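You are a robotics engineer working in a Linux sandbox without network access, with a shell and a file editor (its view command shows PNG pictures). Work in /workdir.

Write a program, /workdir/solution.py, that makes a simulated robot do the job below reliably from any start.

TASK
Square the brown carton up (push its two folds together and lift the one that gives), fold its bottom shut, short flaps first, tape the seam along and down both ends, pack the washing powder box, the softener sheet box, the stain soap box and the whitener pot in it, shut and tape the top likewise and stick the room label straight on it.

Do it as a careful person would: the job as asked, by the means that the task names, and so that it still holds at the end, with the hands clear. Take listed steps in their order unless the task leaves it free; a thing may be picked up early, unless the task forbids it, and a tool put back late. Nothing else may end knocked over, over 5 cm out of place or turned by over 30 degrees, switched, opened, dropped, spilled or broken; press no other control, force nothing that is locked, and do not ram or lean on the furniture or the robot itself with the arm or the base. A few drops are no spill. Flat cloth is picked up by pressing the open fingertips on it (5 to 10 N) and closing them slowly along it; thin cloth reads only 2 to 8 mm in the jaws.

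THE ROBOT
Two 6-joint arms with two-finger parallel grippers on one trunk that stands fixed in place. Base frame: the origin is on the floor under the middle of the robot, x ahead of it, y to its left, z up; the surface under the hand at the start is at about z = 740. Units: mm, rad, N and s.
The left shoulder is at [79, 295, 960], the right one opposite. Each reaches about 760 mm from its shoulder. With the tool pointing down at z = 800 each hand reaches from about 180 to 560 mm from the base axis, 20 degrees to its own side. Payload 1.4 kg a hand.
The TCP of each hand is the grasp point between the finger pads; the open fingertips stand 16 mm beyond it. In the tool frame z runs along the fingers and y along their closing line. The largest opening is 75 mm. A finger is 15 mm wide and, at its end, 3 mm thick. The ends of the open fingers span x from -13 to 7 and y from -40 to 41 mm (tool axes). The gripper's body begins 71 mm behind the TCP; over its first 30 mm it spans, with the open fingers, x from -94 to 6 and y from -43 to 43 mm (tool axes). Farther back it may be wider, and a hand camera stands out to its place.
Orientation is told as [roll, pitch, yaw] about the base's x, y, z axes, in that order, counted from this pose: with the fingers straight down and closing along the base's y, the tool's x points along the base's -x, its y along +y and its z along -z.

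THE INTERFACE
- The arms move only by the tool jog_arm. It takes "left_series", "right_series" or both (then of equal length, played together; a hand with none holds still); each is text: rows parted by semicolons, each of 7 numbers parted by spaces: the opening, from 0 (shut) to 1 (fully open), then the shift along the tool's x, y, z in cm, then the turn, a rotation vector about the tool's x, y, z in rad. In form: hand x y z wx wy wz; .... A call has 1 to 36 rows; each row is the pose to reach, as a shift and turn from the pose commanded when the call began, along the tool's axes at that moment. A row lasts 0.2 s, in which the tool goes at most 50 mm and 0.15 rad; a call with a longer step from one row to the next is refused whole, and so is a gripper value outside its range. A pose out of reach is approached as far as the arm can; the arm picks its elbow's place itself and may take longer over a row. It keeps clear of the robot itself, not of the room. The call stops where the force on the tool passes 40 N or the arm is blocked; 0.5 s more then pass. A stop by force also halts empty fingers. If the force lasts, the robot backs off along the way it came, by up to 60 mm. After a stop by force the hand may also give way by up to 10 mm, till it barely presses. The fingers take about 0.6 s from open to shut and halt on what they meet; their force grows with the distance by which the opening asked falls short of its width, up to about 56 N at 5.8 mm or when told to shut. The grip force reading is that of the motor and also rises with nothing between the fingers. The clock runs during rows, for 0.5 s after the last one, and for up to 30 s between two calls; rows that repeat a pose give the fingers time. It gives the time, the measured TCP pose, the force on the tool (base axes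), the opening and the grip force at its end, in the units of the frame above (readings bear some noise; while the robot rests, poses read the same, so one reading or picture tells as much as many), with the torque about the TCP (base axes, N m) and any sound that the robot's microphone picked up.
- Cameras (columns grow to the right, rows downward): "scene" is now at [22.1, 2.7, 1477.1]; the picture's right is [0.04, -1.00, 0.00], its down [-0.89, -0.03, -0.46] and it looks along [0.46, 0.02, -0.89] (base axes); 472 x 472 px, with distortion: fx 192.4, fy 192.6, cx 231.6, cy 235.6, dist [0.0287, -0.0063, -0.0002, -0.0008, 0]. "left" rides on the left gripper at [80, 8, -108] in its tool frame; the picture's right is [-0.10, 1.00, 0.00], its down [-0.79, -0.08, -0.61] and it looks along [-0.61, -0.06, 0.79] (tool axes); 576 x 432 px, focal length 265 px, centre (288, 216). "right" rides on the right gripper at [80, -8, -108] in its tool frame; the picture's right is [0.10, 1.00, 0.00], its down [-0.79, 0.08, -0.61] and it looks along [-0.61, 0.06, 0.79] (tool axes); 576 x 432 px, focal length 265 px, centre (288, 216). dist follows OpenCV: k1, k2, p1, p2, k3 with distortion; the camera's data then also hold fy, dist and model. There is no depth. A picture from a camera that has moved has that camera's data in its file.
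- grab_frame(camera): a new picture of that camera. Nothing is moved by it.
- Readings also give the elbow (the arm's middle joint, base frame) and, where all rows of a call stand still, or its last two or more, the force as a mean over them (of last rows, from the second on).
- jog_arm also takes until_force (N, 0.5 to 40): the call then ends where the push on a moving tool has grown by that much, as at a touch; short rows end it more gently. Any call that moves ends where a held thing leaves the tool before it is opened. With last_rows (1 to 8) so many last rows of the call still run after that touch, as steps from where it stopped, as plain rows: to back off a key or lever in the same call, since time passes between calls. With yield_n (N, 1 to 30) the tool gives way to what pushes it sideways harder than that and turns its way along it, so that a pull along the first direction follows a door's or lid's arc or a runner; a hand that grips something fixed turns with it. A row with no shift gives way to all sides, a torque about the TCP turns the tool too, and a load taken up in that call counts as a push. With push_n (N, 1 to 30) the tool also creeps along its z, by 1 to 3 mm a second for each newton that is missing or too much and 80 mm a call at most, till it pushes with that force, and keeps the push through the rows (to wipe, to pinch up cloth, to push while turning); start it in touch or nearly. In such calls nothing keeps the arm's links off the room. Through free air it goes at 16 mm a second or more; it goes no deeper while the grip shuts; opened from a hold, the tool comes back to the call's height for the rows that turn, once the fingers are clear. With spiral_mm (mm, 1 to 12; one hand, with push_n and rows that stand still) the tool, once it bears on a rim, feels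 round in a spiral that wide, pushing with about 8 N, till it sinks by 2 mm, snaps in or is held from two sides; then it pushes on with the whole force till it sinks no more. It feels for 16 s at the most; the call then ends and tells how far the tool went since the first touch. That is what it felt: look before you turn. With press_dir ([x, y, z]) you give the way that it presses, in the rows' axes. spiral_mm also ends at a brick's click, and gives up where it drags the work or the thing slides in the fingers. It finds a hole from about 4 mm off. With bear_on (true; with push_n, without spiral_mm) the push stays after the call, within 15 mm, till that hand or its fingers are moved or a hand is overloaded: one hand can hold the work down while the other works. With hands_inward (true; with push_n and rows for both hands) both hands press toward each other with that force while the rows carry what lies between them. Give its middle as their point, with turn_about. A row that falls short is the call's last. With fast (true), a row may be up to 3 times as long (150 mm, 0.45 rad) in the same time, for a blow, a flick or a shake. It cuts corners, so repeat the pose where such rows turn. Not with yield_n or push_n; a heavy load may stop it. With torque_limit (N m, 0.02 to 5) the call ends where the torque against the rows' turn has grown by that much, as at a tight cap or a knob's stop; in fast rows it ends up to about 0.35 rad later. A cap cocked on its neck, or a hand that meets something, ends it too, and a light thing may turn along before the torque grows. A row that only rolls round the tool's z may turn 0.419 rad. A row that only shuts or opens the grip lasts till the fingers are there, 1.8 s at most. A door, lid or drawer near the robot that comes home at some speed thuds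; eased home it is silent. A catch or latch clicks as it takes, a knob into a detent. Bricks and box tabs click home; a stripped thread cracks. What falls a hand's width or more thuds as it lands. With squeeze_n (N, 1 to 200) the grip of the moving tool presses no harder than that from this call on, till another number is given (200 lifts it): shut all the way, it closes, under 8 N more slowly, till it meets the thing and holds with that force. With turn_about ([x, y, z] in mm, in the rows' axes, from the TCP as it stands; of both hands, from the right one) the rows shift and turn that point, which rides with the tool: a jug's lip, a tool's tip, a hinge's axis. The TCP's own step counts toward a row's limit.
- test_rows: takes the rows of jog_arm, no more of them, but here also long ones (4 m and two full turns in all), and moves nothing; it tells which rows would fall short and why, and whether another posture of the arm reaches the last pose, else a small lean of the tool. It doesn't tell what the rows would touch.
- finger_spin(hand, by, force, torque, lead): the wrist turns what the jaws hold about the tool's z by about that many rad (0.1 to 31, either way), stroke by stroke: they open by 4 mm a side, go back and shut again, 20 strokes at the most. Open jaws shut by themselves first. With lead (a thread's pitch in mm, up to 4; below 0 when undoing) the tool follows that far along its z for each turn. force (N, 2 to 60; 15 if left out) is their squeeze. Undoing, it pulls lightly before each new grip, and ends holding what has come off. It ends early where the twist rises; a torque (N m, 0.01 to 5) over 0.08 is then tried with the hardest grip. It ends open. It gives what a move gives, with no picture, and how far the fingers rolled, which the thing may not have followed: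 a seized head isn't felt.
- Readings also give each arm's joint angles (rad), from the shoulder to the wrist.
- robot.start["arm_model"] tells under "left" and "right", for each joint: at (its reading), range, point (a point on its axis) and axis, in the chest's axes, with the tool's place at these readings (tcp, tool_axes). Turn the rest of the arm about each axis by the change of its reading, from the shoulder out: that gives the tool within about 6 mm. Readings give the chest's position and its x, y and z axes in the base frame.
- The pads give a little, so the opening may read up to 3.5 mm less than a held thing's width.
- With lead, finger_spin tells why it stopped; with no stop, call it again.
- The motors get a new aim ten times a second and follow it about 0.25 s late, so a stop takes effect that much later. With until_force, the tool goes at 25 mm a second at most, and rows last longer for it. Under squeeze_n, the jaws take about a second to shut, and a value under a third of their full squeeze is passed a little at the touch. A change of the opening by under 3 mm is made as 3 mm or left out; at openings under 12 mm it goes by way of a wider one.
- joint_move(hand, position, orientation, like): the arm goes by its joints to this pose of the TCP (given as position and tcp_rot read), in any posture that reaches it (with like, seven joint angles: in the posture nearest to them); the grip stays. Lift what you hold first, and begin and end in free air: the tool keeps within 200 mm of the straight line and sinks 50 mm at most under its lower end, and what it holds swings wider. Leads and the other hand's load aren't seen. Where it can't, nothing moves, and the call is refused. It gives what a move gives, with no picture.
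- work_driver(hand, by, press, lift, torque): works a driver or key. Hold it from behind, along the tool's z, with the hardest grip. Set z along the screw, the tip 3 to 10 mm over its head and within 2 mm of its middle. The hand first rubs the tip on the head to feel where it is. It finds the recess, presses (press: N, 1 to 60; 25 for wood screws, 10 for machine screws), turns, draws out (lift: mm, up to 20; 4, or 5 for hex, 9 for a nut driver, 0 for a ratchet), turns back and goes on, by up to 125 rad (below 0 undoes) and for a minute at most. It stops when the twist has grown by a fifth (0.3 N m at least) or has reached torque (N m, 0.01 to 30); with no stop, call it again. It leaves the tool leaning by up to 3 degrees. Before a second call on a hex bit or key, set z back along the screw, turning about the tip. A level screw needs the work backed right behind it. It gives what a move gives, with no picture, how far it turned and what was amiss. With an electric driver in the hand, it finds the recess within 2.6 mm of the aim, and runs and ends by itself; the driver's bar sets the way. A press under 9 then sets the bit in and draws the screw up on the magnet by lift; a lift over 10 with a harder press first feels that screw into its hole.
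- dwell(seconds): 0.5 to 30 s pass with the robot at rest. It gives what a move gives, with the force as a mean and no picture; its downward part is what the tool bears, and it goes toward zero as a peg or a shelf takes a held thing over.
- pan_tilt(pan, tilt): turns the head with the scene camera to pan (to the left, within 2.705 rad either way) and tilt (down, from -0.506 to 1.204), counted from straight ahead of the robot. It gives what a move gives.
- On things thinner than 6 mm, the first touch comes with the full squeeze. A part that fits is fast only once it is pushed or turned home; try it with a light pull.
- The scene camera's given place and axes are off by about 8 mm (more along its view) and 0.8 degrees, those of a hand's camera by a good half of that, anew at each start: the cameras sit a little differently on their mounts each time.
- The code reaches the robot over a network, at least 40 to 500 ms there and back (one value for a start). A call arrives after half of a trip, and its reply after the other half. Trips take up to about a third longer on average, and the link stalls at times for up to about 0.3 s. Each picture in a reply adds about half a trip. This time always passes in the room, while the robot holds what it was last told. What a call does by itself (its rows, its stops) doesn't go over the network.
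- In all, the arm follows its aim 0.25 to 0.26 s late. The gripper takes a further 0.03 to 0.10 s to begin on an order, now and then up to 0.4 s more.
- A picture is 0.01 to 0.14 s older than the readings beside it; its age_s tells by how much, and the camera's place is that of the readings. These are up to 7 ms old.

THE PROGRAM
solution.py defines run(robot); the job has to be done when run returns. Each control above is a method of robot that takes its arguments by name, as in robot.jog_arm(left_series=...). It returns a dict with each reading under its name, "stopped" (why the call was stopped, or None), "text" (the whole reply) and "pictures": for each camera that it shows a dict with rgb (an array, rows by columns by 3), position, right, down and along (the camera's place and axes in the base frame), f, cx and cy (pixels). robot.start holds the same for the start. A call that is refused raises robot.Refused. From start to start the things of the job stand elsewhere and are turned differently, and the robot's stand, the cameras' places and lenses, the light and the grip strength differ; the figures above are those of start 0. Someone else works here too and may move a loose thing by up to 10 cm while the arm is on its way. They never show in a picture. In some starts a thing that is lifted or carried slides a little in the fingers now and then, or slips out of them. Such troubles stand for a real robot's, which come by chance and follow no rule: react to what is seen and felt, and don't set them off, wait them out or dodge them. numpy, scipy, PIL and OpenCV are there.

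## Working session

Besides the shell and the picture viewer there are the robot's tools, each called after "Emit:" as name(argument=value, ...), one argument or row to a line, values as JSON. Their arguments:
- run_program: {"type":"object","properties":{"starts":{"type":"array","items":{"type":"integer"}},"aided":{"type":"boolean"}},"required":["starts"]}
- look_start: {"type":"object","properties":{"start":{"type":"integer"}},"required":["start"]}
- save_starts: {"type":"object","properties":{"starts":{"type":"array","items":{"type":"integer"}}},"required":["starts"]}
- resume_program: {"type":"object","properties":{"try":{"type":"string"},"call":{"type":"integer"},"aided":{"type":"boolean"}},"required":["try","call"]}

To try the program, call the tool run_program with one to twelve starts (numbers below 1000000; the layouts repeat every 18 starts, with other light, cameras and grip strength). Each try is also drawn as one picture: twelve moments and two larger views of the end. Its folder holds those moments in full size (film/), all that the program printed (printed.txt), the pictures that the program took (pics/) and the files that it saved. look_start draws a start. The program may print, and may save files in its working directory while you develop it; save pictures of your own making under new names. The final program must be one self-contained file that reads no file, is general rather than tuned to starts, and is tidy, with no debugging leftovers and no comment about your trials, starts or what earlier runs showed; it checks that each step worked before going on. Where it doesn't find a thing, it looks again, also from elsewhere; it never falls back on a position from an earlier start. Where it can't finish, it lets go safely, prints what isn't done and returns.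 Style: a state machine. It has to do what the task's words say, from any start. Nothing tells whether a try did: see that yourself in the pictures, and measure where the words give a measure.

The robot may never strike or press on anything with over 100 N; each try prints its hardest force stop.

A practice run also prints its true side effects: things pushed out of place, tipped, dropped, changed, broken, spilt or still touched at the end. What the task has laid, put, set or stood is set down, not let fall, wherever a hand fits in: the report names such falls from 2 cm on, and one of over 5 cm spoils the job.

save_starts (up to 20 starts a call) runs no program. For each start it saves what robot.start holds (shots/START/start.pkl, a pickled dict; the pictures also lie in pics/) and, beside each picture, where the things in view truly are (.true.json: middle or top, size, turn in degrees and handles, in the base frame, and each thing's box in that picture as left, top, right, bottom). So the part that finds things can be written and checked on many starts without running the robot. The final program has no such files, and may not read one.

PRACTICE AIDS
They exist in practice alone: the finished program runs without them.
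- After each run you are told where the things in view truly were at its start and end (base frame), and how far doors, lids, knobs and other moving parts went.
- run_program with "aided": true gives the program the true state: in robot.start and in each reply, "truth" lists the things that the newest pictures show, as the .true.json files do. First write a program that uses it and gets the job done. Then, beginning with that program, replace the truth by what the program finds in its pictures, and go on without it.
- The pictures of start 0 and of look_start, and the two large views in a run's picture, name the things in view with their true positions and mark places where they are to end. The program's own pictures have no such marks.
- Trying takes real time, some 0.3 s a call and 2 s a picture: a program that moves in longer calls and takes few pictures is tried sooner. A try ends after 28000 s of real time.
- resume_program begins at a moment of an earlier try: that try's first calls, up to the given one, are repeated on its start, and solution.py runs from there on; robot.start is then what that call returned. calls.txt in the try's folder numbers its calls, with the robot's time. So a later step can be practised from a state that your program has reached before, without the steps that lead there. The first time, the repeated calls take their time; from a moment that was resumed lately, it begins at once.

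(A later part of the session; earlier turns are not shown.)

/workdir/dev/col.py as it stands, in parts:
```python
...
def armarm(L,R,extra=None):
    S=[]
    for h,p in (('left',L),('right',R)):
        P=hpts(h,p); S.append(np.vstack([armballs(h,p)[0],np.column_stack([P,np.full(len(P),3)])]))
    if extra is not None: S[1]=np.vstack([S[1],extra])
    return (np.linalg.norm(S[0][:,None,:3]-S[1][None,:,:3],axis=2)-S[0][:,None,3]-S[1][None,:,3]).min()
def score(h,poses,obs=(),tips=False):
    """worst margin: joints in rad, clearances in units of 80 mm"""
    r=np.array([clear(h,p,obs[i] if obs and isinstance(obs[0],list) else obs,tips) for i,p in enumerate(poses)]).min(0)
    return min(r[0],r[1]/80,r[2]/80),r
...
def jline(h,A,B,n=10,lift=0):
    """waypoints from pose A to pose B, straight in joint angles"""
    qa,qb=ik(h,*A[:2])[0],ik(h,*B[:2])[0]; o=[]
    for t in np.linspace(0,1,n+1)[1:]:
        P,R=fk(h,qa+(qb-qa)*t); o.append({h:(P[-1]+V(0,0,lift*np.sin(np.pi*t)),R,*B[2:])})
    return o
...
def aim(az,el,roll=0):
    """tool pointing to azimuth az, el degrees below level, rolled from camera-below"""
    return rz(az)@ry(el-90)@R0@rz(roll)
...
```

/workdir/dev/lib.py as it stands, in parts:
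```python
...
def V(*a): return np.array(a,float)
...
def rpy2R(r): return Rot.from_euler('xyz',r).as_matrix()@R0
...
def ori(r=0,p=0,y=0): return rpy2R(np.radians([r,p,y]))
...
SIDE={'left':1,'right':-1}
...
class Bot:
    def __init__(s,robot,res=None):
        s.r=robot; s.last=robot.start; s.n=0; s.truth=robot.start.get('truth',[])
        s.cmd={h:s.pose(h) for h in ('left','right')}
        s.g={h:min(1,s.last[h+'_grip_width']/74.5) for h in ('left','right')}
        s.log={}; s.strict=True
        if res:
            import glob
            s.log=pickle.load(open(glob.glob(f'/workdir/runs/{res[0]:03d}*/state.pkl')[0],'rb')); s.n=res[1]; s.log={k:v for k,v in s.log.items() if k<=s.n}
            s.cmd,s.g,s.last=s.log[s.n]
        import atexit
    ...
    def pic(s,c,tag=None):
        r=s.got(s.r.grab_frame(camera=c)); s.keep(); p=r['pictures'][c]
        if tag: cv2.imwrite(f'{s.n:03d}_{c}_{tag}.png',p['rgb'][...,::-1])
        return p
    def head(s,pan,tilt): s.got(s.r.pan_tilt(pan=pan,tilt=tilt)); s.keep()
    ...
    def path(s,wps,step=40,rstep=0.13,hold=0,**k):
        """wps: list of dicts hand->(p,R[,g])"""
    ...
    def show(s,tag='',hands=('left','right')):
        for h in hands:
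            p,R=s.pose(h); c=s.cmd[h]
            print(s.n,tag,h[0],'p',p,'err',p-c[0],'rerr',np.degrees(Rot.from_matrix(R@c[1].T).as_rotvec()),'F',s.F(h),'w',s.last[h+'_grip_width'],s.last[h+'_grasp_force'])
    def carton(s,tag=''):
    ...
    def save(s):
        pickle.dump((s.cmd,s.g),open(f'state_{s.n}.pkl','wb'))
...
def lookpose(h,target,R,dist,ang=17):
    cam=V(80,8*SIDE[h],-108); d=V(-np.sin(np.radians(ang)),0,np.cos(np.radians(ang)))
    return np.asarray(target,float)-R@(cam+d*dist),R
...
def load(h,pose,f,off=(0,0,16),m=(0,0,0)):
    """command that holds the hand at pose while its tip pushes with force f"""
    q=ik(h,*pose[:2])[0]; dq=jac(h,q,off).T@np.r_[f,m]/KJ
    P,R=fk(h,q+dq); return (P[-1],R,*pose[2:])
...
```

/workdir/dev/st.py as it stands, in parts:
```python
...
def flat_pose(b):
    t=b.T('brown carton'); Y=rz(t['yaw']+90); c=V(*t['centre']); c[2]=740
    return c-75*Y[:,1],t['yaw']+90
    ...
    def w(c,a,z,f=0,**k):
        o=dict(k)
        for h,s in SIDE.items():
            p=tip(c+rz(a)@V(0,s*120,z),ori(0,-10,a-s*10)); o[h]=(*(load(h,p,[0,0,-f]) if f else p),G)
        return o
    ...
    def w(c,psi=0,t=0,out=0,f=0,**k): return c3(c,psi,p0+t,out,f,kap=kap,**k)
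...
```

Emit:
resume_program(
  try="072_start0",
  call=277,
  aided=true,
)

```text
start 0: the program ran to its end; ended at 523 s after 23 calls; force stops 0; side effects: none; picture: runs/073_start0/film.png
truly, at the start (base frame, mm): brown carton middle [308.0, -19.0, 742.0], turned -90.0 degrees; washing powder box middle [401.0, 391.0, 760.0], turned 145.0 degrees; brown carton inside top [266.0, -19.0, 818.0], turned -90.0 degrees; softener sheet box middle [352.0, 321.0, 757.0], turned 145.0 degrees; stain soap box middle [335.0, 222.0, 757.0], turned 145.0 degrees; whitener pot middle [264.0, 271.0, 764.0], turned 145.0 degrees; room label middle [550.0, -365.0, 815.0], turned -108.0 degrees; brown carton left bottom flap middle [226.0, 17.0, 748.0], turned to 0.0 degrees (shut 90.0, open 0.0); brown carton left wall middle [308.0, 16.0, 748.0], turned to 2.0 degrees (shut 90.0, open 0.0); brown carton front bottom flap middle [222.0, -18.0, 742.0], turned to 0.0 degrees (shut 90.0, open 0.0); brown carton left top flap middle [391.0, 16.0, 748.0], turned to 0.0 degrees (shut 90.0, open 0.0); brown carton front top flap middle [395.0, -19.0, 742.0], turned to 0.0 degrees (shut 90.0, open 0.0); brown carton back bottom flap middle [221.0, -168.0, 751.0], turned to 0.0 degrees (shut 90.0, open 0.0); brown carton back wall middle [307.0, -169.0, 751.0], turned to 178.0 degrees (shut 90.0, open 0.0); goods tray middle [350.0, 319.0, 746.0], turned 145.0 degrees; brown carton back top flap middle [394.0, -169.0, 751.0], turned to 0.0 degrees (shut 90.0, open 0.0)
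truly, at the end (base frame, mm): brown carton middle [343.0, 57.0, 854.0], turned -70.0 degrees; washing powder box middle [401.0, 391.0, 760.0], turned 145.0 degrees; softener sheet box middle [352.0, 321.0, 757.0], turned 145.0 degrees; stain soap box middle [335.0, 222.0, 757.0], turned 145.0 degrees; whitener pot middle [264.0, 271.0, 764.0], turned 145.0 degrees; room label middle [550.0, -365.0, 815.0], turned -108.0 degrees; brown carton back wall middle [395.0, -87.0, 853.0], turned to 92.6 degrees (shut 90.0, open 0.0); brown carton back top flap middle [314.0, -116.0, 853.0], turned to 0.3 degrees (shut 90.0, open 0.0); brown carton front bottom flap middle [401.0, 37.0, 852.0], turned to 90.2 degrees (shut 90.0, open 0.0); brown carton back bottom flap middle [427.0, -35.0, 855.0], turned to 90.3 degrees (shut 90.0, open 0.0); brown carton right bottom flap middle [413.0, -5.0, 927.0], turned to 90.0 degrees (shut 90.0, open 0.0); brown carton right wall middle [371.0, -20.0, 965.0], turned to 87.4 degrees (shut 90.0, open 0.0); brown carton right top flap middle [293.0, -47.0, 965.0], turned to 0.8 degrees (shut 90.0, open 0.0); brown carton front top flap middle [262.0, 28.0, 854.0], turned to 1.1 degrees (shut 90.0, open 0.0); brown carton left wall middle [368.0, -11.0, 742.0], turned to 87.4 degrees (shut 90.0, open 0.0); brown carton left top flap middle [290.0, -38.0, 747.0], turned to 7.8 degrees (shut 90.0, open 0.0)
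truly, parts that move: brown carton left bottom flap turns from 90 (shut) to 0 (open) degrees: 0 at the start, 0 to 0 on the way, 0 at the end; brown carton left wall turns from 90 (shut) to 0 (open) degrees: 2 at the start, 2 to 87.4 on the way, 87.4 at the end; brown carton front bottom flap turns from 90 (shut) to 0 (open) degrees: 0 at the start, 0 to 90.4 on the way, 90.2 at the end; brown carton left top flap turns from 90 (shut) to 0 (open) degrees: 0 at the start, 0 to 7.8 on the way, 7.8 at the end; brown carton front top flap turns from 90 (shut) to 0 (open) degrees: 0 at the start, -1.5 to 2.3 on the way, 1.1 at the end; brown carton back bottom flap turns from 90 (shut) to 0 (open) degrees: 0 at the start, 0 to 90.3 on the way, 90.3 at the end; brown carton back wall turns from 90 (shut) to 0 (open) degrees: 178 at the start, 92.6 to 178 on the way, 92.6 at the end; brown carton back top flap turns from 90 (shut) to 0 (open) degrees: 0 at the start, 0 to 0.3 on the way, 0.3 at the end
  # 278 ['heard: snap']
280  r p [ 318.2 -525.2  771. ] err [1.8 3.8 9.7] rerr [ 1.  -1.  -0.3] F [-1.7  3.1  3.7] w 21.8 55.9
286  l p [415.8  61.8 863.9] err [ 17.1  25.1 -10.4] rerr [3.1 0.7 6.2] F [-1.  10.2  4.2] w 74.9 0.1
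286  r p [ 406.7 -122.5  868.2] err [ 12.  -19.3  -3.8] rerr [-1.4  0.2 -4.9] F [ -0.5 -10.5   2. ] w 1.0 0.3
    286  C[424.0, 46.0, 864.0] y176.0 t89 bBf=90.3 fBf=90.3 rBf=90.1 rw=87.4
    287  C[386.0, 61.0, 863.0] y-178.0 t62 bBf=90.3 fBf=90.3 rBf=90.1 rw=87.4
    288  C[363.0, 62.0, 891.0] y-172.0 t68 bBf=90.3 fBf=90.3 ftf=2.3 rBf=90.1 rw=87.4
    289  C[346.0, 63.0, 904.0] y-162.0 t89 bBf=90.3 fBf=90.3 rBf=90 rw=87.4
289  l p [386.5  78.3 915.1] err [-16.   17.4 -20.9] rerr [ 7.5  0.6 -2.2] F [-12.5   7.5  -1.6] w 74.9 0.1
289  r p [411.9 -97.5 925.5] err [  8.9 -16.4 -10. ] rerr [-4.6 -2.7 -1. ] F [-6.8 -4.6 -1. ] w 0.7 0.1
290  l p [391.9  76.1 862.7] err [-11.2  15.3  -4.5] rerr [ 5.8  1.7 -1.5] F [-1.9  6.5  4.7] w 74.9 0.1
290  r p [417.7 -99.9 864.1] err [ 14.2 -18.9  -2.4] rerr [-4.6 -2.  -1.1] F [ 1.5 -7.2  2.3] w 0.7 0.0
    290  C[347.0, 59.0, 854.0] y-69.0 t93 bBf=90.3 fBf=90.3 rBf=90 rw=87.4
    291  C[351.0, 62.0, 854.0] y-72.0 t93 bBf=90.3 fBf=90.3 rBf=90 rw=87.4
294  l p [384.   83.2 856.1] err [  9.2  21.7 -11.5] rerr [3.1 1.3 5.3] F [-4.3 11.3  1.8] w 74.9 0.1
294  r p [ 391.3 -100.8  864.4] err [ 16.6 -18.9  -2. ] rerr [-1.4 -0.6 -5.5] F [ -1.3 -10.2   3.4] w 1.0 0.1
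    294  C[356.0, 67.0, 853.0] y95.0 t89 bBf=90.3 fBf=90.3 ltf=7.8 lw=87.4 rBf=90
    295  C[354.0, 66.0, 854.0] y121.0 t80 bBf=90.3 fBf=90.3 ltf=7.8 lw=87.4 rBf=90
    296  C[328.0, 58.0, 864.0] y148.0 t76 bBf=90.3 fBf=90.2 ltf=7.8 lw=87.4 rBf=90
    297  C[333.0, 59.0, 885.0] y-159.0 t90 bBf=90.3 fBf=90.2 ltf=7.8 lw=87.4 rBf=90
297  l p [386.5  79.8 878.8] err [-16.3  18.9 -21.2] rerr [ 7.4  1.1 -1.9] F [-11.3   6.2  -0.7] w 74.9 0.1
297  r p [411.9 -96.8 892. ] err [  8.7 -15.7  -7.4] rerr [-3.9 -2.7 -0.9] F [-5.6 -4.5 -0.1] w 0.7 0.0
298  l p [390.1  76.5 807.3] err [-13.7  15.8  -1.6] rerr [ 4.3  3.2 -0.9] F [-2.9  8.1  5. ] w 74.9 0.3
298  r p [419.1 -98.  807.2] err [ 15.2 -17.   -0.9] rerr [-3.9 -2.6 -1.3] F [ 3.1 -7.4  3.3] w 1.0 0.1
    298  C[339.0, 54.0, 854.0] y-68.0 t93 bBf=90.3 fBf=90.2 ltf=7.8 lw=87.4 rBf=90
    299  C[343.0, 57.0, 854.0] y-70.0 t93 bBf=90.3 fBf=90.2 ltf=7.8 lw=87.4 rBf=90
```

```bash
cd /workdir && python - <<'EOF'
import cv2,numpy as np,glob
f=sorted(glob.glob('/workdir/runs/073_start0/film/*.png'))
o=[cv2.resize(cv2.imread(x)[130:300,150:330],None,fx=1.5,fy=1.5,interpolation=cv2.INTER_CUBIC) for x in f]
for a,x in zip(o,f): cv2.putText(a,x[-8:-4],(2,14),0,.5,(0,255,255),1)
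cv2.imwrite('/tmp/v.png',np.vstack([np.hstack(o[:6]),np.hstack(o[6:])]))
EOF
```

```text
(no output)
```

View /tmp/v.png

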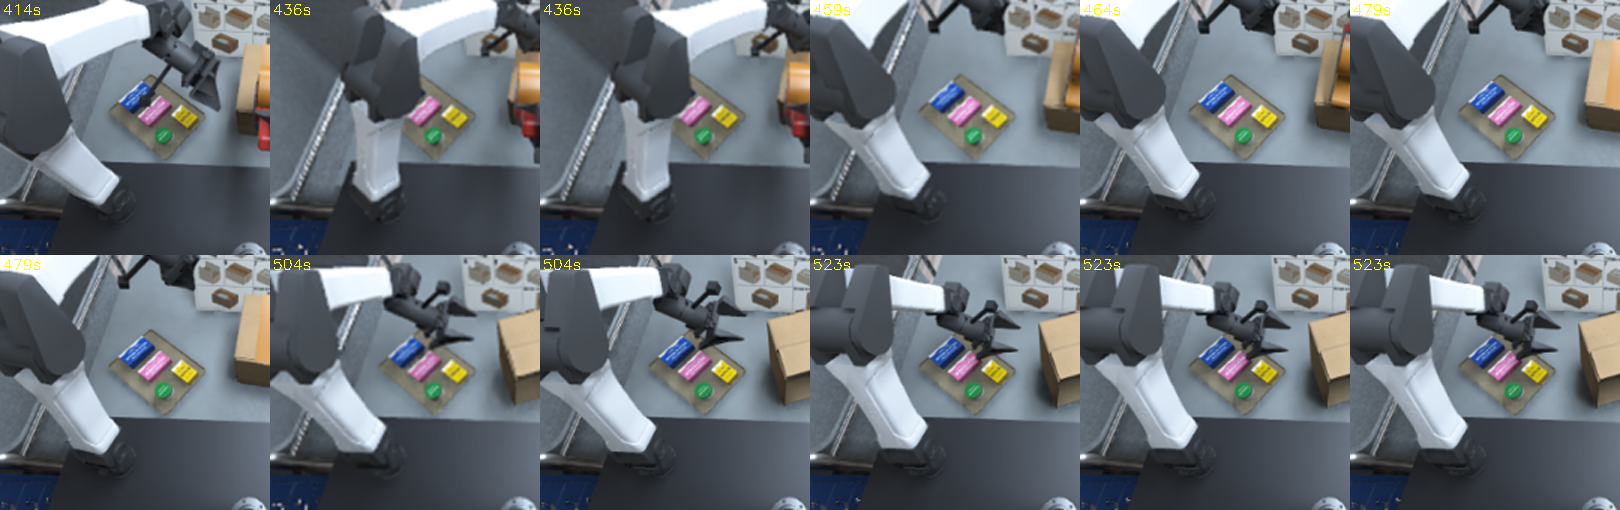

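```bash
cd /workdir && python - <<'EOF'
import sys; sys.path.insert(0,'/workdir/dev')
from col import *
L=pickle.load(open('runs/073_start0/state.pkl','rb'))
for k in range(285,300):
    cmd,g,last=L[k]; o=[]
    for h in SIDE:
        p,R=V(*last[h+'_position']),rpy2R(last[h+'_tcp_rot']); o.append(p+16*R[:,2])
        if h=='left': o.append(R[:,1]*37)
    T={t['name'][13:]:t for t in last['truth'] if t['name'].startswith('brown')}
    f=V(*T['']['centre']); 
    print(k,*o,'|',f,{n:T[n]['centre'] for n in ('back wall','right wall','front top flap') if n in T})
EOF
```

```text
285 [427.9  76.3 856.7] [-18.    1.3 -32.3] [ 415.  -140.5  855.6] | [423.  43. 864.] {'right wall': [302.0, -25.0, 864.0], 'front top flap': [423.0, 43.0, 778.0]}
286 [424.8  49.7 858.6] [-17.2   1.3 -32.7] [ 416.4 -110.7  863.3] | [424.  46. 864.] {'right wall': [303.0, -23.0, 865.0], 'front top flap': [423.0, 45.0, 778.0]}
287 [395.2  66.4 894.1] [-18.9   1.5 -31.8] [397.3 -76.3 933.3] | [386.  61. 863.] {'right wall': [274.0, -10.0, 904.0], 'front top flap': [384.0, 21.0, 787.0]}
288 [389.1  65.1 910.8] [-35.2   2.5 -11. ] [413.9 -83.1 935.2] | [363.  62. 891.] {'right wall': [292.0, -18.0, 979.0], 'front top flap': [328.0, 18.0, 825.0]}
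289 [380.8  67.3 905. ] [-32.6   0.9  17.4] [407.4 -85.7 915.6] | [346.  63. 904.] {'right wall': [339.0, -20.0, 1014.0], 'front top flap': [271.0, 32.0, 876.0]}
290 [386.2  64.7 853. ] [-32.4   0.9  17.9] [413.2 -88.1 854.3] | [347.  59. 854.] {'right wall': [376.0, -17.0, 965.0], 'front top flap': [267.0, 28.0, 854.0]}
291 [399.  137.3 931.8] [-37.   -0.3   0. ] [ 400.9 -155.3  933. ] | [351.  62. 854.] {'right wall': [377.0, -15.0, 965.0], 'front top flap': [269.0, 34.0, 854.0]}
292 [399.  137.3 931.8] [-37.   -0.3   0. ] [ 400.9 -155.3  933. ] | [351.  62. 854.] {'right wall': [377.0, -15.0, 965.0], 'front top flap': [269.0, 34.0, 854.0]}
293 [397.6 101.  850.4] [-18.    0.6 -32.3] [ 399.5 -119.1  848.7] | [351.  62. 854.] {'right wall': [377.0, -15.0, 965.0], 'front top flap': [269.0, 34.0, 854.0]}
294 [393.3  71.3 850.8] [-17.6   0.9 -32.5] [400.8 -88.8 859.7] | [356.  67. 853.] {'right wall': [363.0, -8.0, 970.0], 'front top flap': [270.0, 59.0, 854.0]}
295 [394.1  69.1 865.4] [-18.2   1.  -32.2] [402.7 -84.9 885. ] | [354.  66. 854.] {'right wall': [352.0, 9.0, 980.0], 'front top flap': [269.0, 54.0, 848.0]}
296 [378.6  65.2 865.7] [-35.9   2.2  -8.6] [407.5 -80.4 894.4] | [328.  58. 864.] {'right wall': [326.0, 6.0, 992.0], 'front top flap': [250.0, 24.0, 849.0]}
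297 [380.8  68.7 868.7] [-32.5   0.7  17.6] [407.4 -84.9 882.3] | [333.  59. 885.] {'right wall': [322.0, -28.0, 992.0], 'front top flap': [259.0, 28.0, 853.0]}
298 [384.3  64.8 798.1] [-31.9   1.   18.7] [414.7 -86.1 797.5] | [339.  54. 854.] {'right wall': [369.0, -22.0, 965.0], 'front top flap': [259.0, 22.0, 854.0]}
299 [399.4 137.1 869.8] [-37.   -0.3   0.1] [ 398.6 -154.5  872.8] | [343.  57. 854.] {'right wall': [371.0, -20.0, 965.0], 'front top flap': [262.0, 28.0, 854.0]}
```

```bash
cd /workdir
cat > /tmp/a.py <<'EOF'
import sys,glob; sys.path.insert(0,'/workdir/dev')
from col import *
import matplotlib; matplotlib.use('Agg'); import matplotlib.pyplot as plt
D=[];seen=set()
for f in sorted(glob.glob('runs/*/state.pkl')):
    L=pickle.load(open(f,'rb'))
    for k in sorted(L):
        if k-1 not in L: continue
        for h in SIDE:
            cmd,g,last=L[k]; q=q6(last,h); q0=q6(L[k-1][2],h); qc=ik(h,*cmd[h][:2])[0]; qc0=ik(h,*L[k-1][0][h][:2])[0]
            key=(h,tuple(np.round(q,3)),last['clock'])
            if key in seen or np.abs(q-q0).max()<.02 or last['stopped']: continue
            seen.add(key)
            if np.abs(q-qc).max()<1e-3: continue
            P,R=fk(h,q)
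            if P[-1][2]<960 and np.abs(q-q0).max()<.3: continue
            if last[h+'_grip_width']>15 and last[h+'_grasp_force']>20: continue
            D.append((SIDE[h],int(f[5:8]),*q,*(q-q0),*(q-qc)))
D=np.array(D); print(D.shape); np.save('/tmp/D.npy',D)
fig,ax=plt.subplots(2,3,figsize=(15,8))
for j in range(6):
    a=ax.flat[j]; a.scatter(np.arcsinh(D[:,8+j]/.05),D[:,14+j],c=D[:,0],s=8,cmap='coolwarm'); a.set_ylim(-.1,.1); a.grid(); a.set_title(f'j{j+1}')
plt.tight_layout(); plt.savefig('/tmp/v.png',dpi=80)
EOF
python /tmp/a.py
```

```text
Traceback (most recent call last):
  File "/tmp/a.py", line 3, in <module>
    import matplotlib; matplotlib.use('Agg'); import matplotlib.pyplot as plt
    ^^^^^^^^^^^^^^^^^
ModuleNotFoundError: No module named 'matplotlib'
```

```bash
cd /workdir && python - <<'EOF'
s=open('/tmp/a.py').read()
s=s.replace("import matplotlib; matplotlib.use('Agg'); import matplotlib.pyplot as plt\n","")
s=s[:s.index('fig,ax')]+'''
for j in range(6):
    o=[]
    for lo,hi in ((-9,-.1),(-.1,-.02),(.02,.1),(.1,9)):
        for s in (1,-1):
            m=(D[:,8+j]>lo)&(D[:,8+j]<hi)&(D[:,0]==s); v=D[m,14+j]*1000
            o.append('%4d/%-3d'%(np.median(v),np.median(np.abs(v-np.median(v)))*1.5) if m.sum()>2 else '    -   ')
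    print('j%d'%(j+1),'  '.join(o))
'''
open('/tmp/a.py','w').write(s)
EOF
python /tmp/a.py
```

```text
(443, 20)
j1    5/7       4/5       5/8       8/4      -6/5     -15/15     -4/5      -3/5  
j2   16/9      14/20     10/13     14/17    -14/7     -14/10    -19/8     -15/11 
j3   18/13     11/15     18/14      5/22    -14/8     -18/19    -15/8     -13/10 
j4   15/27     25/18     12/21    -25/43    -23/18    -22/48    -20/19    -24/27 
j5   23/20     28/10     18/10     23/16     -9/9      -3/20    -20/14    -12/22 
j6   18/10     22/13     16/7      19/7     -14/14    -28/18    -17/13    -18/13 
```

```bash
cd /workdir
cat > solution.py <<'EOF'
import sys; sys.path.insert(0,'/workdir/dev')
from col import *
def run(robot):
    b=Bot(robot); rng=np.random.default_rng(1); b.strict=False
    c,a=flat_pose(b); print(c,a); pickle.dump(robot.start['truth'],open('truth.pkl','wb')); pickle.dump(robot.start['arm_model'],open('arm.pkl','wb'))
    park={h:(V(230,s*480,1000),ori(0,0,s*40),1) for h,s in SIDE.items()}
    obs=[(V(720,0,900),np.eye(3),V(150,250,200)),(V(400,0,740),np.eye(3),V(500,700,80))]
    for h in SIDE: b.path(jline(h,b.cmd[h],park[h]))
    b.head(0,1.2); b.pic('scene'); b.head(0,.95); b.pic('scene'); b.head(0,1.1)
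    for h,s in SIDE.items():
        o='left' if h=='right' else 'right'; n=0
        for k in range(20000):
            R=aim(-s*rng.uniform(-20,110),rng.uniform(25,90),rng.uniform(-100,100))
            P=(*lookpose(h,c+V(*rng.uniform(-30,30,2),0),R,rng.uniform(300,400),rng.uniform(12,22)),1)
            if score(h,[P],obs,True)[0]<.2: continue
            W=jline(h,b.cmd[h],P)
            if score(h,[w[h] for w in W],obs,True)[0]<.12 or min(armarm(*[(w[h],park[o])[x!=h] for x in SIDE]) for w in W)<60: continue
            b.path(W,hold=1); b.pic(h); n+=1
            if n%6==0: b.pic('scene')
            if n==18: break
        b.path(jline(h,b.cmd[h],park[h]))
EOF
python dev/dry.py 4 | grep -o 'line.*\|dry ok.*\|!!.*\|Error.*'; python -c "
import pickle; s=pickle.load(open('shots/4/start.pkl','rb')); m=s['arm_model']['left']; print(m); print(pickle.load(open('shots/5/start.pkl','rb'))['arm_model']['left'])"
```

```text
line [8] l ik 0.06 obs 99@0/10 room 103
dry ok, 170 s
{'at': [0.19164, 0.12147, 0.0, 1.53851, 1.47847, 1.58162, 0.18448], 'range': [[-2.58309, 3.01942], [-1.53589, 2.05949], [0.0, 0.0], [0.03491, 3.05433], [-1.53589, 1.53589], [0.03491, 3.10669], [-2.05949, 2.05949]], 'point': [[60.0, 300.0, -40.9], [79.6, 296.2, 0.0], [79.6, 296.2, 0.0], [111.0, 290.1, 262.1], [355.8, 242.6, 300.0], [394.8, 235.0, 226.1], [356.3, 242.9, 190.7]], 'axis': [[0.0, 0.0, -1.0], [0.1905, 0.9817, 0.0], [0.0, 0.0, 0.0], [0.1905, 0.9817, 0.0], [0.1905, 0.9817, 0.0], [0.9817, -0.1905, 0.0032], [-0.0052, -0.01, 0.9999]], 'slides': [False, False, False, False, False, False, False], 'tcp': [312.9, 244.5, 59.5], 'tool_axes': [[-1.0, 0.0072, -0.0051], [0.0072, 0.9999, 0.01], [0.0052, 0.01, -0.9999]]}
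{'at': [-0.74089, 0.07575, 0.0, 1.65684, 1.40429, 1.57987, -0.72676], 'range': [[-2.58309, 3.01942], [-1.53589, 2.05949], [0.0, 0.0], [0.03491, 3.05433], [-1.53589, 1.53589], [0.03491, 3.10669], [-2.05949, 2.05949]], 'point': [[60.0, 300.0, -40.9], [74.8, 313.5, 0.0], [74.8, 313.5, 0.0], [89.5, 327.0, 263.2], [275.1, 496.7, 283.0], [304.4, 523.6, 209.2], [275.2, 497.3, 173.7]], 'axis': [[0.0, 0.0, -1.0], [-0.675, 0.7378, 0.0], [0.0, 0.0, 0.0], [-0.675, 0.7378, 0.0], [-0.675, 0.7378, 0.0], [0.7378, 0.675, 0.0047], [0.0027, -0.0099, 0.9999]], 'slides': [False, False, False, False, False, False, False], 'tcp': [230.9, 498.0, 42.8], 'tool_axes': [[-0.9999, -0.0142, 0.0025], [-0.0142, 0.9999, 0.01], [-0.0027, 0.0099, -0.9999]]}
```

Emit:
run_program(
  starts=[4,12,15],
  aided=true,
)

```text
start 4: the program ran to its end; ended at 173 s after 87 calls; force stops 0; side effects: none; picture: runs/074_start4/film.png
truly, at the start (base frame, mm): brown carton middle [338.0, -48.0, 742.0], turned -110.0 degrees; washing powder box middle [328.0, 229.0, 760.0], turned 9.0 degrees; brown carton inside top [299.0, -34.0, 818.0], turned -110.0 degrees; softener sheet box middle [315.0, 313.0, 757.0], turned 9.0 degrees; stain soap box middle [259.0, 397.0, 757.0], turned 9.0 degrees; whitener pot middle [344.0, 410.0, 764.0], turned 9.0 degrees; room label middle [580.0, -457.0, 815.0], turned -79.0 degrees; brown carton left wall middle [350.0, -15.0, 748.0], turned to 2.0 degrees (shut 90.0, open 0.0); brown carton back wall middle [287.0, -189.0, 751.0], turned to 178.0 degrees (shut 90.0, open 0.0); brown carton front bottom flap middle [257.0, -19.0, 742.0], turned to 0.0 degrees (shut 90.0, open 0.0); brown carton left bottom flap middle [273.0, 13.0, 748.0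], turned to 0.0 degrees (shut 90.0, open 0.0); brown carton front top flap middle [419.0, -78.0, 742.0], turned to 0.0 degrees (shut 90.0, open 0.0); brown carton left top flap middle [428.0, -43.0, 748.0], turned to 0.0 degrees (shut 90.0, open 0.0); brown carton back bottom flap middle [206.0, -160.0, 751.0], turned to 0.0 degrees (shut 90.0, open 0.0); brown carton back top flap middle [368.0, -219.0, 751.0], turned to 0.0 degrees (shut 90.0, open 0.0); goods tray middle [315.0, 316.0, 746.0], turned 9.0 degrees
truly, at the end (base frame, mm): brown carton middle [338.0, -48.0, 742.0], turned -110.0 degrees; washing powder box middle [328.0, 229.0, 760.0], turned 9.0 degrees; brown carton inside top [299.0, -34.0, 818.0], turned -110.0 degrees; softener sheet box middle [315.0, 313.0, 757.0], turned 9.0 degrees; stain soap box middle [259.0, 397.0, 757.0], turned 9.0 degrees; whitener pot middle [344.0, 410.0, 764.0], turned 9.0 degrees; room label middle [580.0, -457.0, 815.0], turned -79.0 degrees; red tape gun middle [348.0, -452.0, 769.0], turned -9.0 degrees; goods tray middle [315.0, 316.0, 746.0], turned 9.0 degrees; brown carton right top flap middle [353.0, -250.0, 744.0], turned to -0.0 degrees (shut 90.0, open 0.0); brown carton right wall middle [275.0, -222.0, 744.0], turned to 2.0 degrees (shut 90.0, open 0.0); brown carton back top flap middle [368.0, -219.0, 751.0], turned to 0.0 degrees (shut 90.0, open 0.0); brown carton back wall middle [287.0, -189.0, 751.0], turned to 178.0 degrees (shut 90.0, open 0.0); brown carton back bottom flap middle [206.0, -160.0, 751.0], turned to 0.0 degrees (shut 90.0, open 0.0); label feeder middle [606.0, -452.0, 777.0], turned -79.0 degrees
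truly, parts that move: brown carton left wall turns from 90 (shut) to 0 (open) degrees: 2 at the start, 2 to 2 on the way, 2 at the end; brown carton back wall turns from 90 (shut) to 0 (open) degrees: 178 at the start, 178 to 178 on the way, 178 at the end; brown carton front bottom flap turns from 90 (shut) to 0 (open) degrees: 0 at the start, 0 to 0 on the way, 0 at the end; brown carton left bottom flap turns from 90 (shut) to 0 (open) degrees: 0 at the start, 0 to 0 on the way, 0 at the end; brown carton front top flap turns from 90 (shut) to 0 (open) degrees: 0 at the start, 0 to 0 on the way, 0 at the end; brown carton left top flap turns from 90 (shut) to 0 (open) degrees: 0 at the start, 0 to 0 on the way, 0 at the end; brown carton back bottom flap turns from 90 (shut) to 0 (open) degrees: 0 at the start, 0 to 0 on the way, 0 at the end; brown carton back top flap turns from 90 (shut) to 0 (open) degrees: 0 at the start, 0 to 0 on the way, 0 at the end
[ 312.3 -118.5  740. ] -20.0
  # 76 ["right hand out of reach, approached as far as the arm can: row 7 (row 7: the arm would meet the robot's body; "]
  # 87 ['right hand out of reach, approached as far as the arm can: row 28 (row 28: joint 4 at its end (1 is at the sho']

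start 12: the program ran to its end; ended at 172 s after 87 calls; force stops 0; side effects: none; picture: runs/074_start12/film.png
truly, at the start (base frame, mm): brown carton middle [335.0, 14.0, 742.0], turned -97.0 degrees; washing powder box middle [558.0, 283.0, 760.0], turned 77.0 degrees; brown carton inside top [293.0, 19.0, 818.0], turned -97.0 degrees; softener sheet box middle [475.0, 302.0, 757.0], turned 77.0 degrees; stain soap box middle [377.0, 280.0, 757.0], turned 77.0 degrees; whitener pot middle [396.0, 364.0, 764.0], turned 77.0 degrees; room label middle [576.0, -403.0, 815.0], turned -82.0 degrees; brown carton back wall middle [316.0, -135.0, 751.0], turned to 178.0 degrees (shut 90.0, open 0.0); brown carton back top flap middle [402.0, -146.0, 751.0], turned to 0.0 degrees (shut 90.0, open 0.0); brown carton back bottom flap middle [230.0, -124.0, 751.0], turned to 0.0 degrees (shut 90.0, open 0.0); brown carton left wall middle [339.0, 48.0, 748.0], turned to 2.0 degrees (shut 90.0, open 0.0); brown carton front top flap middle [420.0, 3.0, 742.0], turned to 0.0 degrees (shut 90.0, open 0.0); brown carton front bottom flap middle [249.0, 24.0, 742.0], turned to 0.0 degrees (shut 90.0, open 0.0); brown carton left top flap middle [421.0, 38.0, 748.0], turned to 0.0 degrees (shut 90.0, open 0.0); brown carton left bottom flap middle [257.0, 59.0, 748.0], turned to 0.0 degrees (shut 90.0, open 0.0); red tape gun middle [341.0, -372.0, 769.0], turned -3.0 degrees
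truly, at the end (base frame, mm): washing powder box middle [558.0, 283.0, 760.0], turned 77.0 degrees; brown carton inside top [293.0, 19.0, 818.0], turned -97.0 degrees; softener sheet box middle [475.0, 302.0, 757.0], turned 77.0 degrees; stain soap box middle [377.0, 280.0, 757.0], turned 77.0 degrees; whitener pot middle [396.0, 364.0, 764.0], turned 77.0 degrees; room label middle [576.0, -403.0, 815.0], turned -82.0 degrees; red tape gun middle [341.0, -372.0, 769.0], turned -3.0 degrees; goods tray middle [473.0, 302.0, 746.0], turned 77.0 degrees; brown carton right wall middle [311.0, -170.0, 744.0], turned to 2.0 degrees (shut 90.0, open 0.0); brown carton right top flap middle [393.0, -180.0, 744.0], turned to -0.0 degrees (shut 90.0, open 0.0); brown carton back wall middle [316.0, -135.0, 751.0], turned to 178.0 degrees (shut 90.0, open 0.0); brown carton back bottom flap middle [230.0, -124.0, 751.0], turned to 0.0 degrees (shut 90.0, open 0.0); label feeder middle [602.0, -399.0, 777.0], turned -82.0 degrees; brown carton back top flap middle [402.0, -146.0, 751.0], turned to 0.0 degrees (shut 90.0, open 0.0)
truly, parts that move: brown carton back wall turns from 90 (shut) to 0 (open) degrees: 178 at the start, 178 to 178 on the way, 178 at the end; brown carton back top flap turns from 90 (shut) to 0 (open) degrees: 0 at the start, 0 to 0 on the way, 0 at the end; brown carton back bottom flap turns from 90 (shut) to 0 (open) degrees: 0 at the start, 0 to 0 on the way, 0 at the end; brown carton left wall turns from 90 (shut) to 0 (open) degrees: 2 at the start, 2 to 2 on the way, 2 at the end; brown carton front top flap turns from 90 (shut) to 0 (open) degrees: 0 at the start, 0 to 0 on the way, 0 at the end; brown carton front bottom flap turns from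 90 (shut) to 0 (open) degrees: 0 at the start, 0 to 0 on the way, 0 at the end; brown carton left top flap turns from 90 (shut) to 0 (open) degrees: 0 at the start, 0 to 0 on the way, 0 at the end; brown carton left bottom flap turns from 90 (shut) to 0 (open) degrees: 0 at the start, 0 to 0 on the way, 0 at the end
[325.9 -60.4 740. ] -7.0

start 15: the program ran to its end; ended at 190 s after 87 calls; force stops 0; side effects: none; picture: runs/074_start15/film.png
truly, at the start (base frame, mm): brown carton middle [435.0, -13.0, 742.0], turned -88.0 degrees; washing powder box middle [415.0, 300.0, 760.0], turned -87.0 degrees; brown carton inside top [393.0, -14.0, 818.0], turned -88.0 degrees; softener sheet box middle [500.0, 305.0, 757.0], turned -87.0 degrees; stain soap box middle [588.0, 353.0, 757.0], turned -87.0 degrees; whitener pot middle [593.0, 267.0, 764.0], turned -87.0 degrees; room label middle [624.0, -381.0, 815.0], turned -94.0 degrees; brown carton front bottom flap middle [349.0, -16.0, 742.0], turned to 0.0 degrees (shut 90.0, open 0.0); brown carton left bottom flap middle [352.0, 19.0, 748.0], turned to 0.0 degrees (shut 90.0, open 0.0); brown carton back bottom flap middle [355.0, -166.0, 751.0], turned to 0.0 degrees (shut 90.0, open 0.0); brown carton left wall middle [434.0, 22.0, 748.0], turned to 2.0 degrees (shut 90.0, open 0.0); brown carton back wall middle [441.0, -162.0, 751.0], turned to 178.0 degrees (shut 90.0, open 0.0); brown carton left top flap middle [516.0, 26.0, 748.0], turned to 0.0 degrees (shut 90.0, open 0.0); brown carton front top flap middle [522.0, -9.0, 742.0], turned to 0.0 degrees (shut 90.0, open 0.0); brown carton back top flap middle [528.0, -159.0, 751.0], turned to 0.0 degrees (shut 90.0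, open 0.0); goods tray middle [503.0, 305.0, 746.0], turned -87.0 degrees
truly, at the end (base frame, mm): brown carton middle [435.0, -13.0, 742.0], turned -88.0 degrees; washing powder box middle [415.0, 300.0, 760.0], turned -87.0 degrees; brown carton inside top [393.0, -14.0, 818.0], turned -88.0 degrees; softener sheet box middle [500.0, 305.0, 757.0], turned -87.0 degrees; stain soap box middle [588.0, 353.0, 757.0], turned -87.0 degrees; whitener pot middle [593.0, 267.0, 764.0], turned -87.0 degrees; room label middle [624.0, -381.0, 815.0], turned -94.0 degrees; red tape gun middle [393.0, -385.0, 769.0], turned 8.0 degrees; brown carton right bottom flap middle [361.0, -201.0, 744.0], turned to -0.0 degrees (shut 90.0, open 0.0); goods tray middle [503.0, 305.0, 746.0], turned -87.0 degrees; brown carton back bottom flap middle [355.0, -166.0, 751.0], turned to 0.0 degrees (shut 90.0, open 0.0); brown carton right wall middle [443.0, -198.0, 744.0], turned to 2.0 degrees (shut 90.0, open 0.0)
truly, parts that move: brown carton front bottom flap turns from 90 (shut) to 0 (open) degrees: 0 at the start, 0 to 0 on the way, 0 at the end; brown carton left bottom flap turns from 90 (shut) to 0 (open) degrees: 0 at the start, 0 to 0 on the way, 0 at the end; brown carton back bottom flap turns from 90 (shut) to 0 (open) degrees: 0 at the start, 0 to 0 on the way, 0 at the end; brown carton left wall turns from 90 (shut) to 0 (open) degrees: 2 at the start, 2 to 2 on the way, 2 at the end; brown carton back wall turns from 90 (shut) to 0 (open) degrees: 178 at the start, 178 to 178 on the way, 178 at the end; brown carton left top flap turns from 90 (shut) to 0 (open) degrees: 0 at the start, 0 to 0 on the way, 0 at the end; brown carton front top flap turns from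 90 (shut) to 0 (open) degrees: 0 at the start, 0 to 0 on the way, 0 at the end; brown carton back top flap turns from 90 (shut) to 0 (open) degrees: 0 at the start, 0 to 0 on the way, 0 at the end
[437.6 -88.  740. ] 2.0
```

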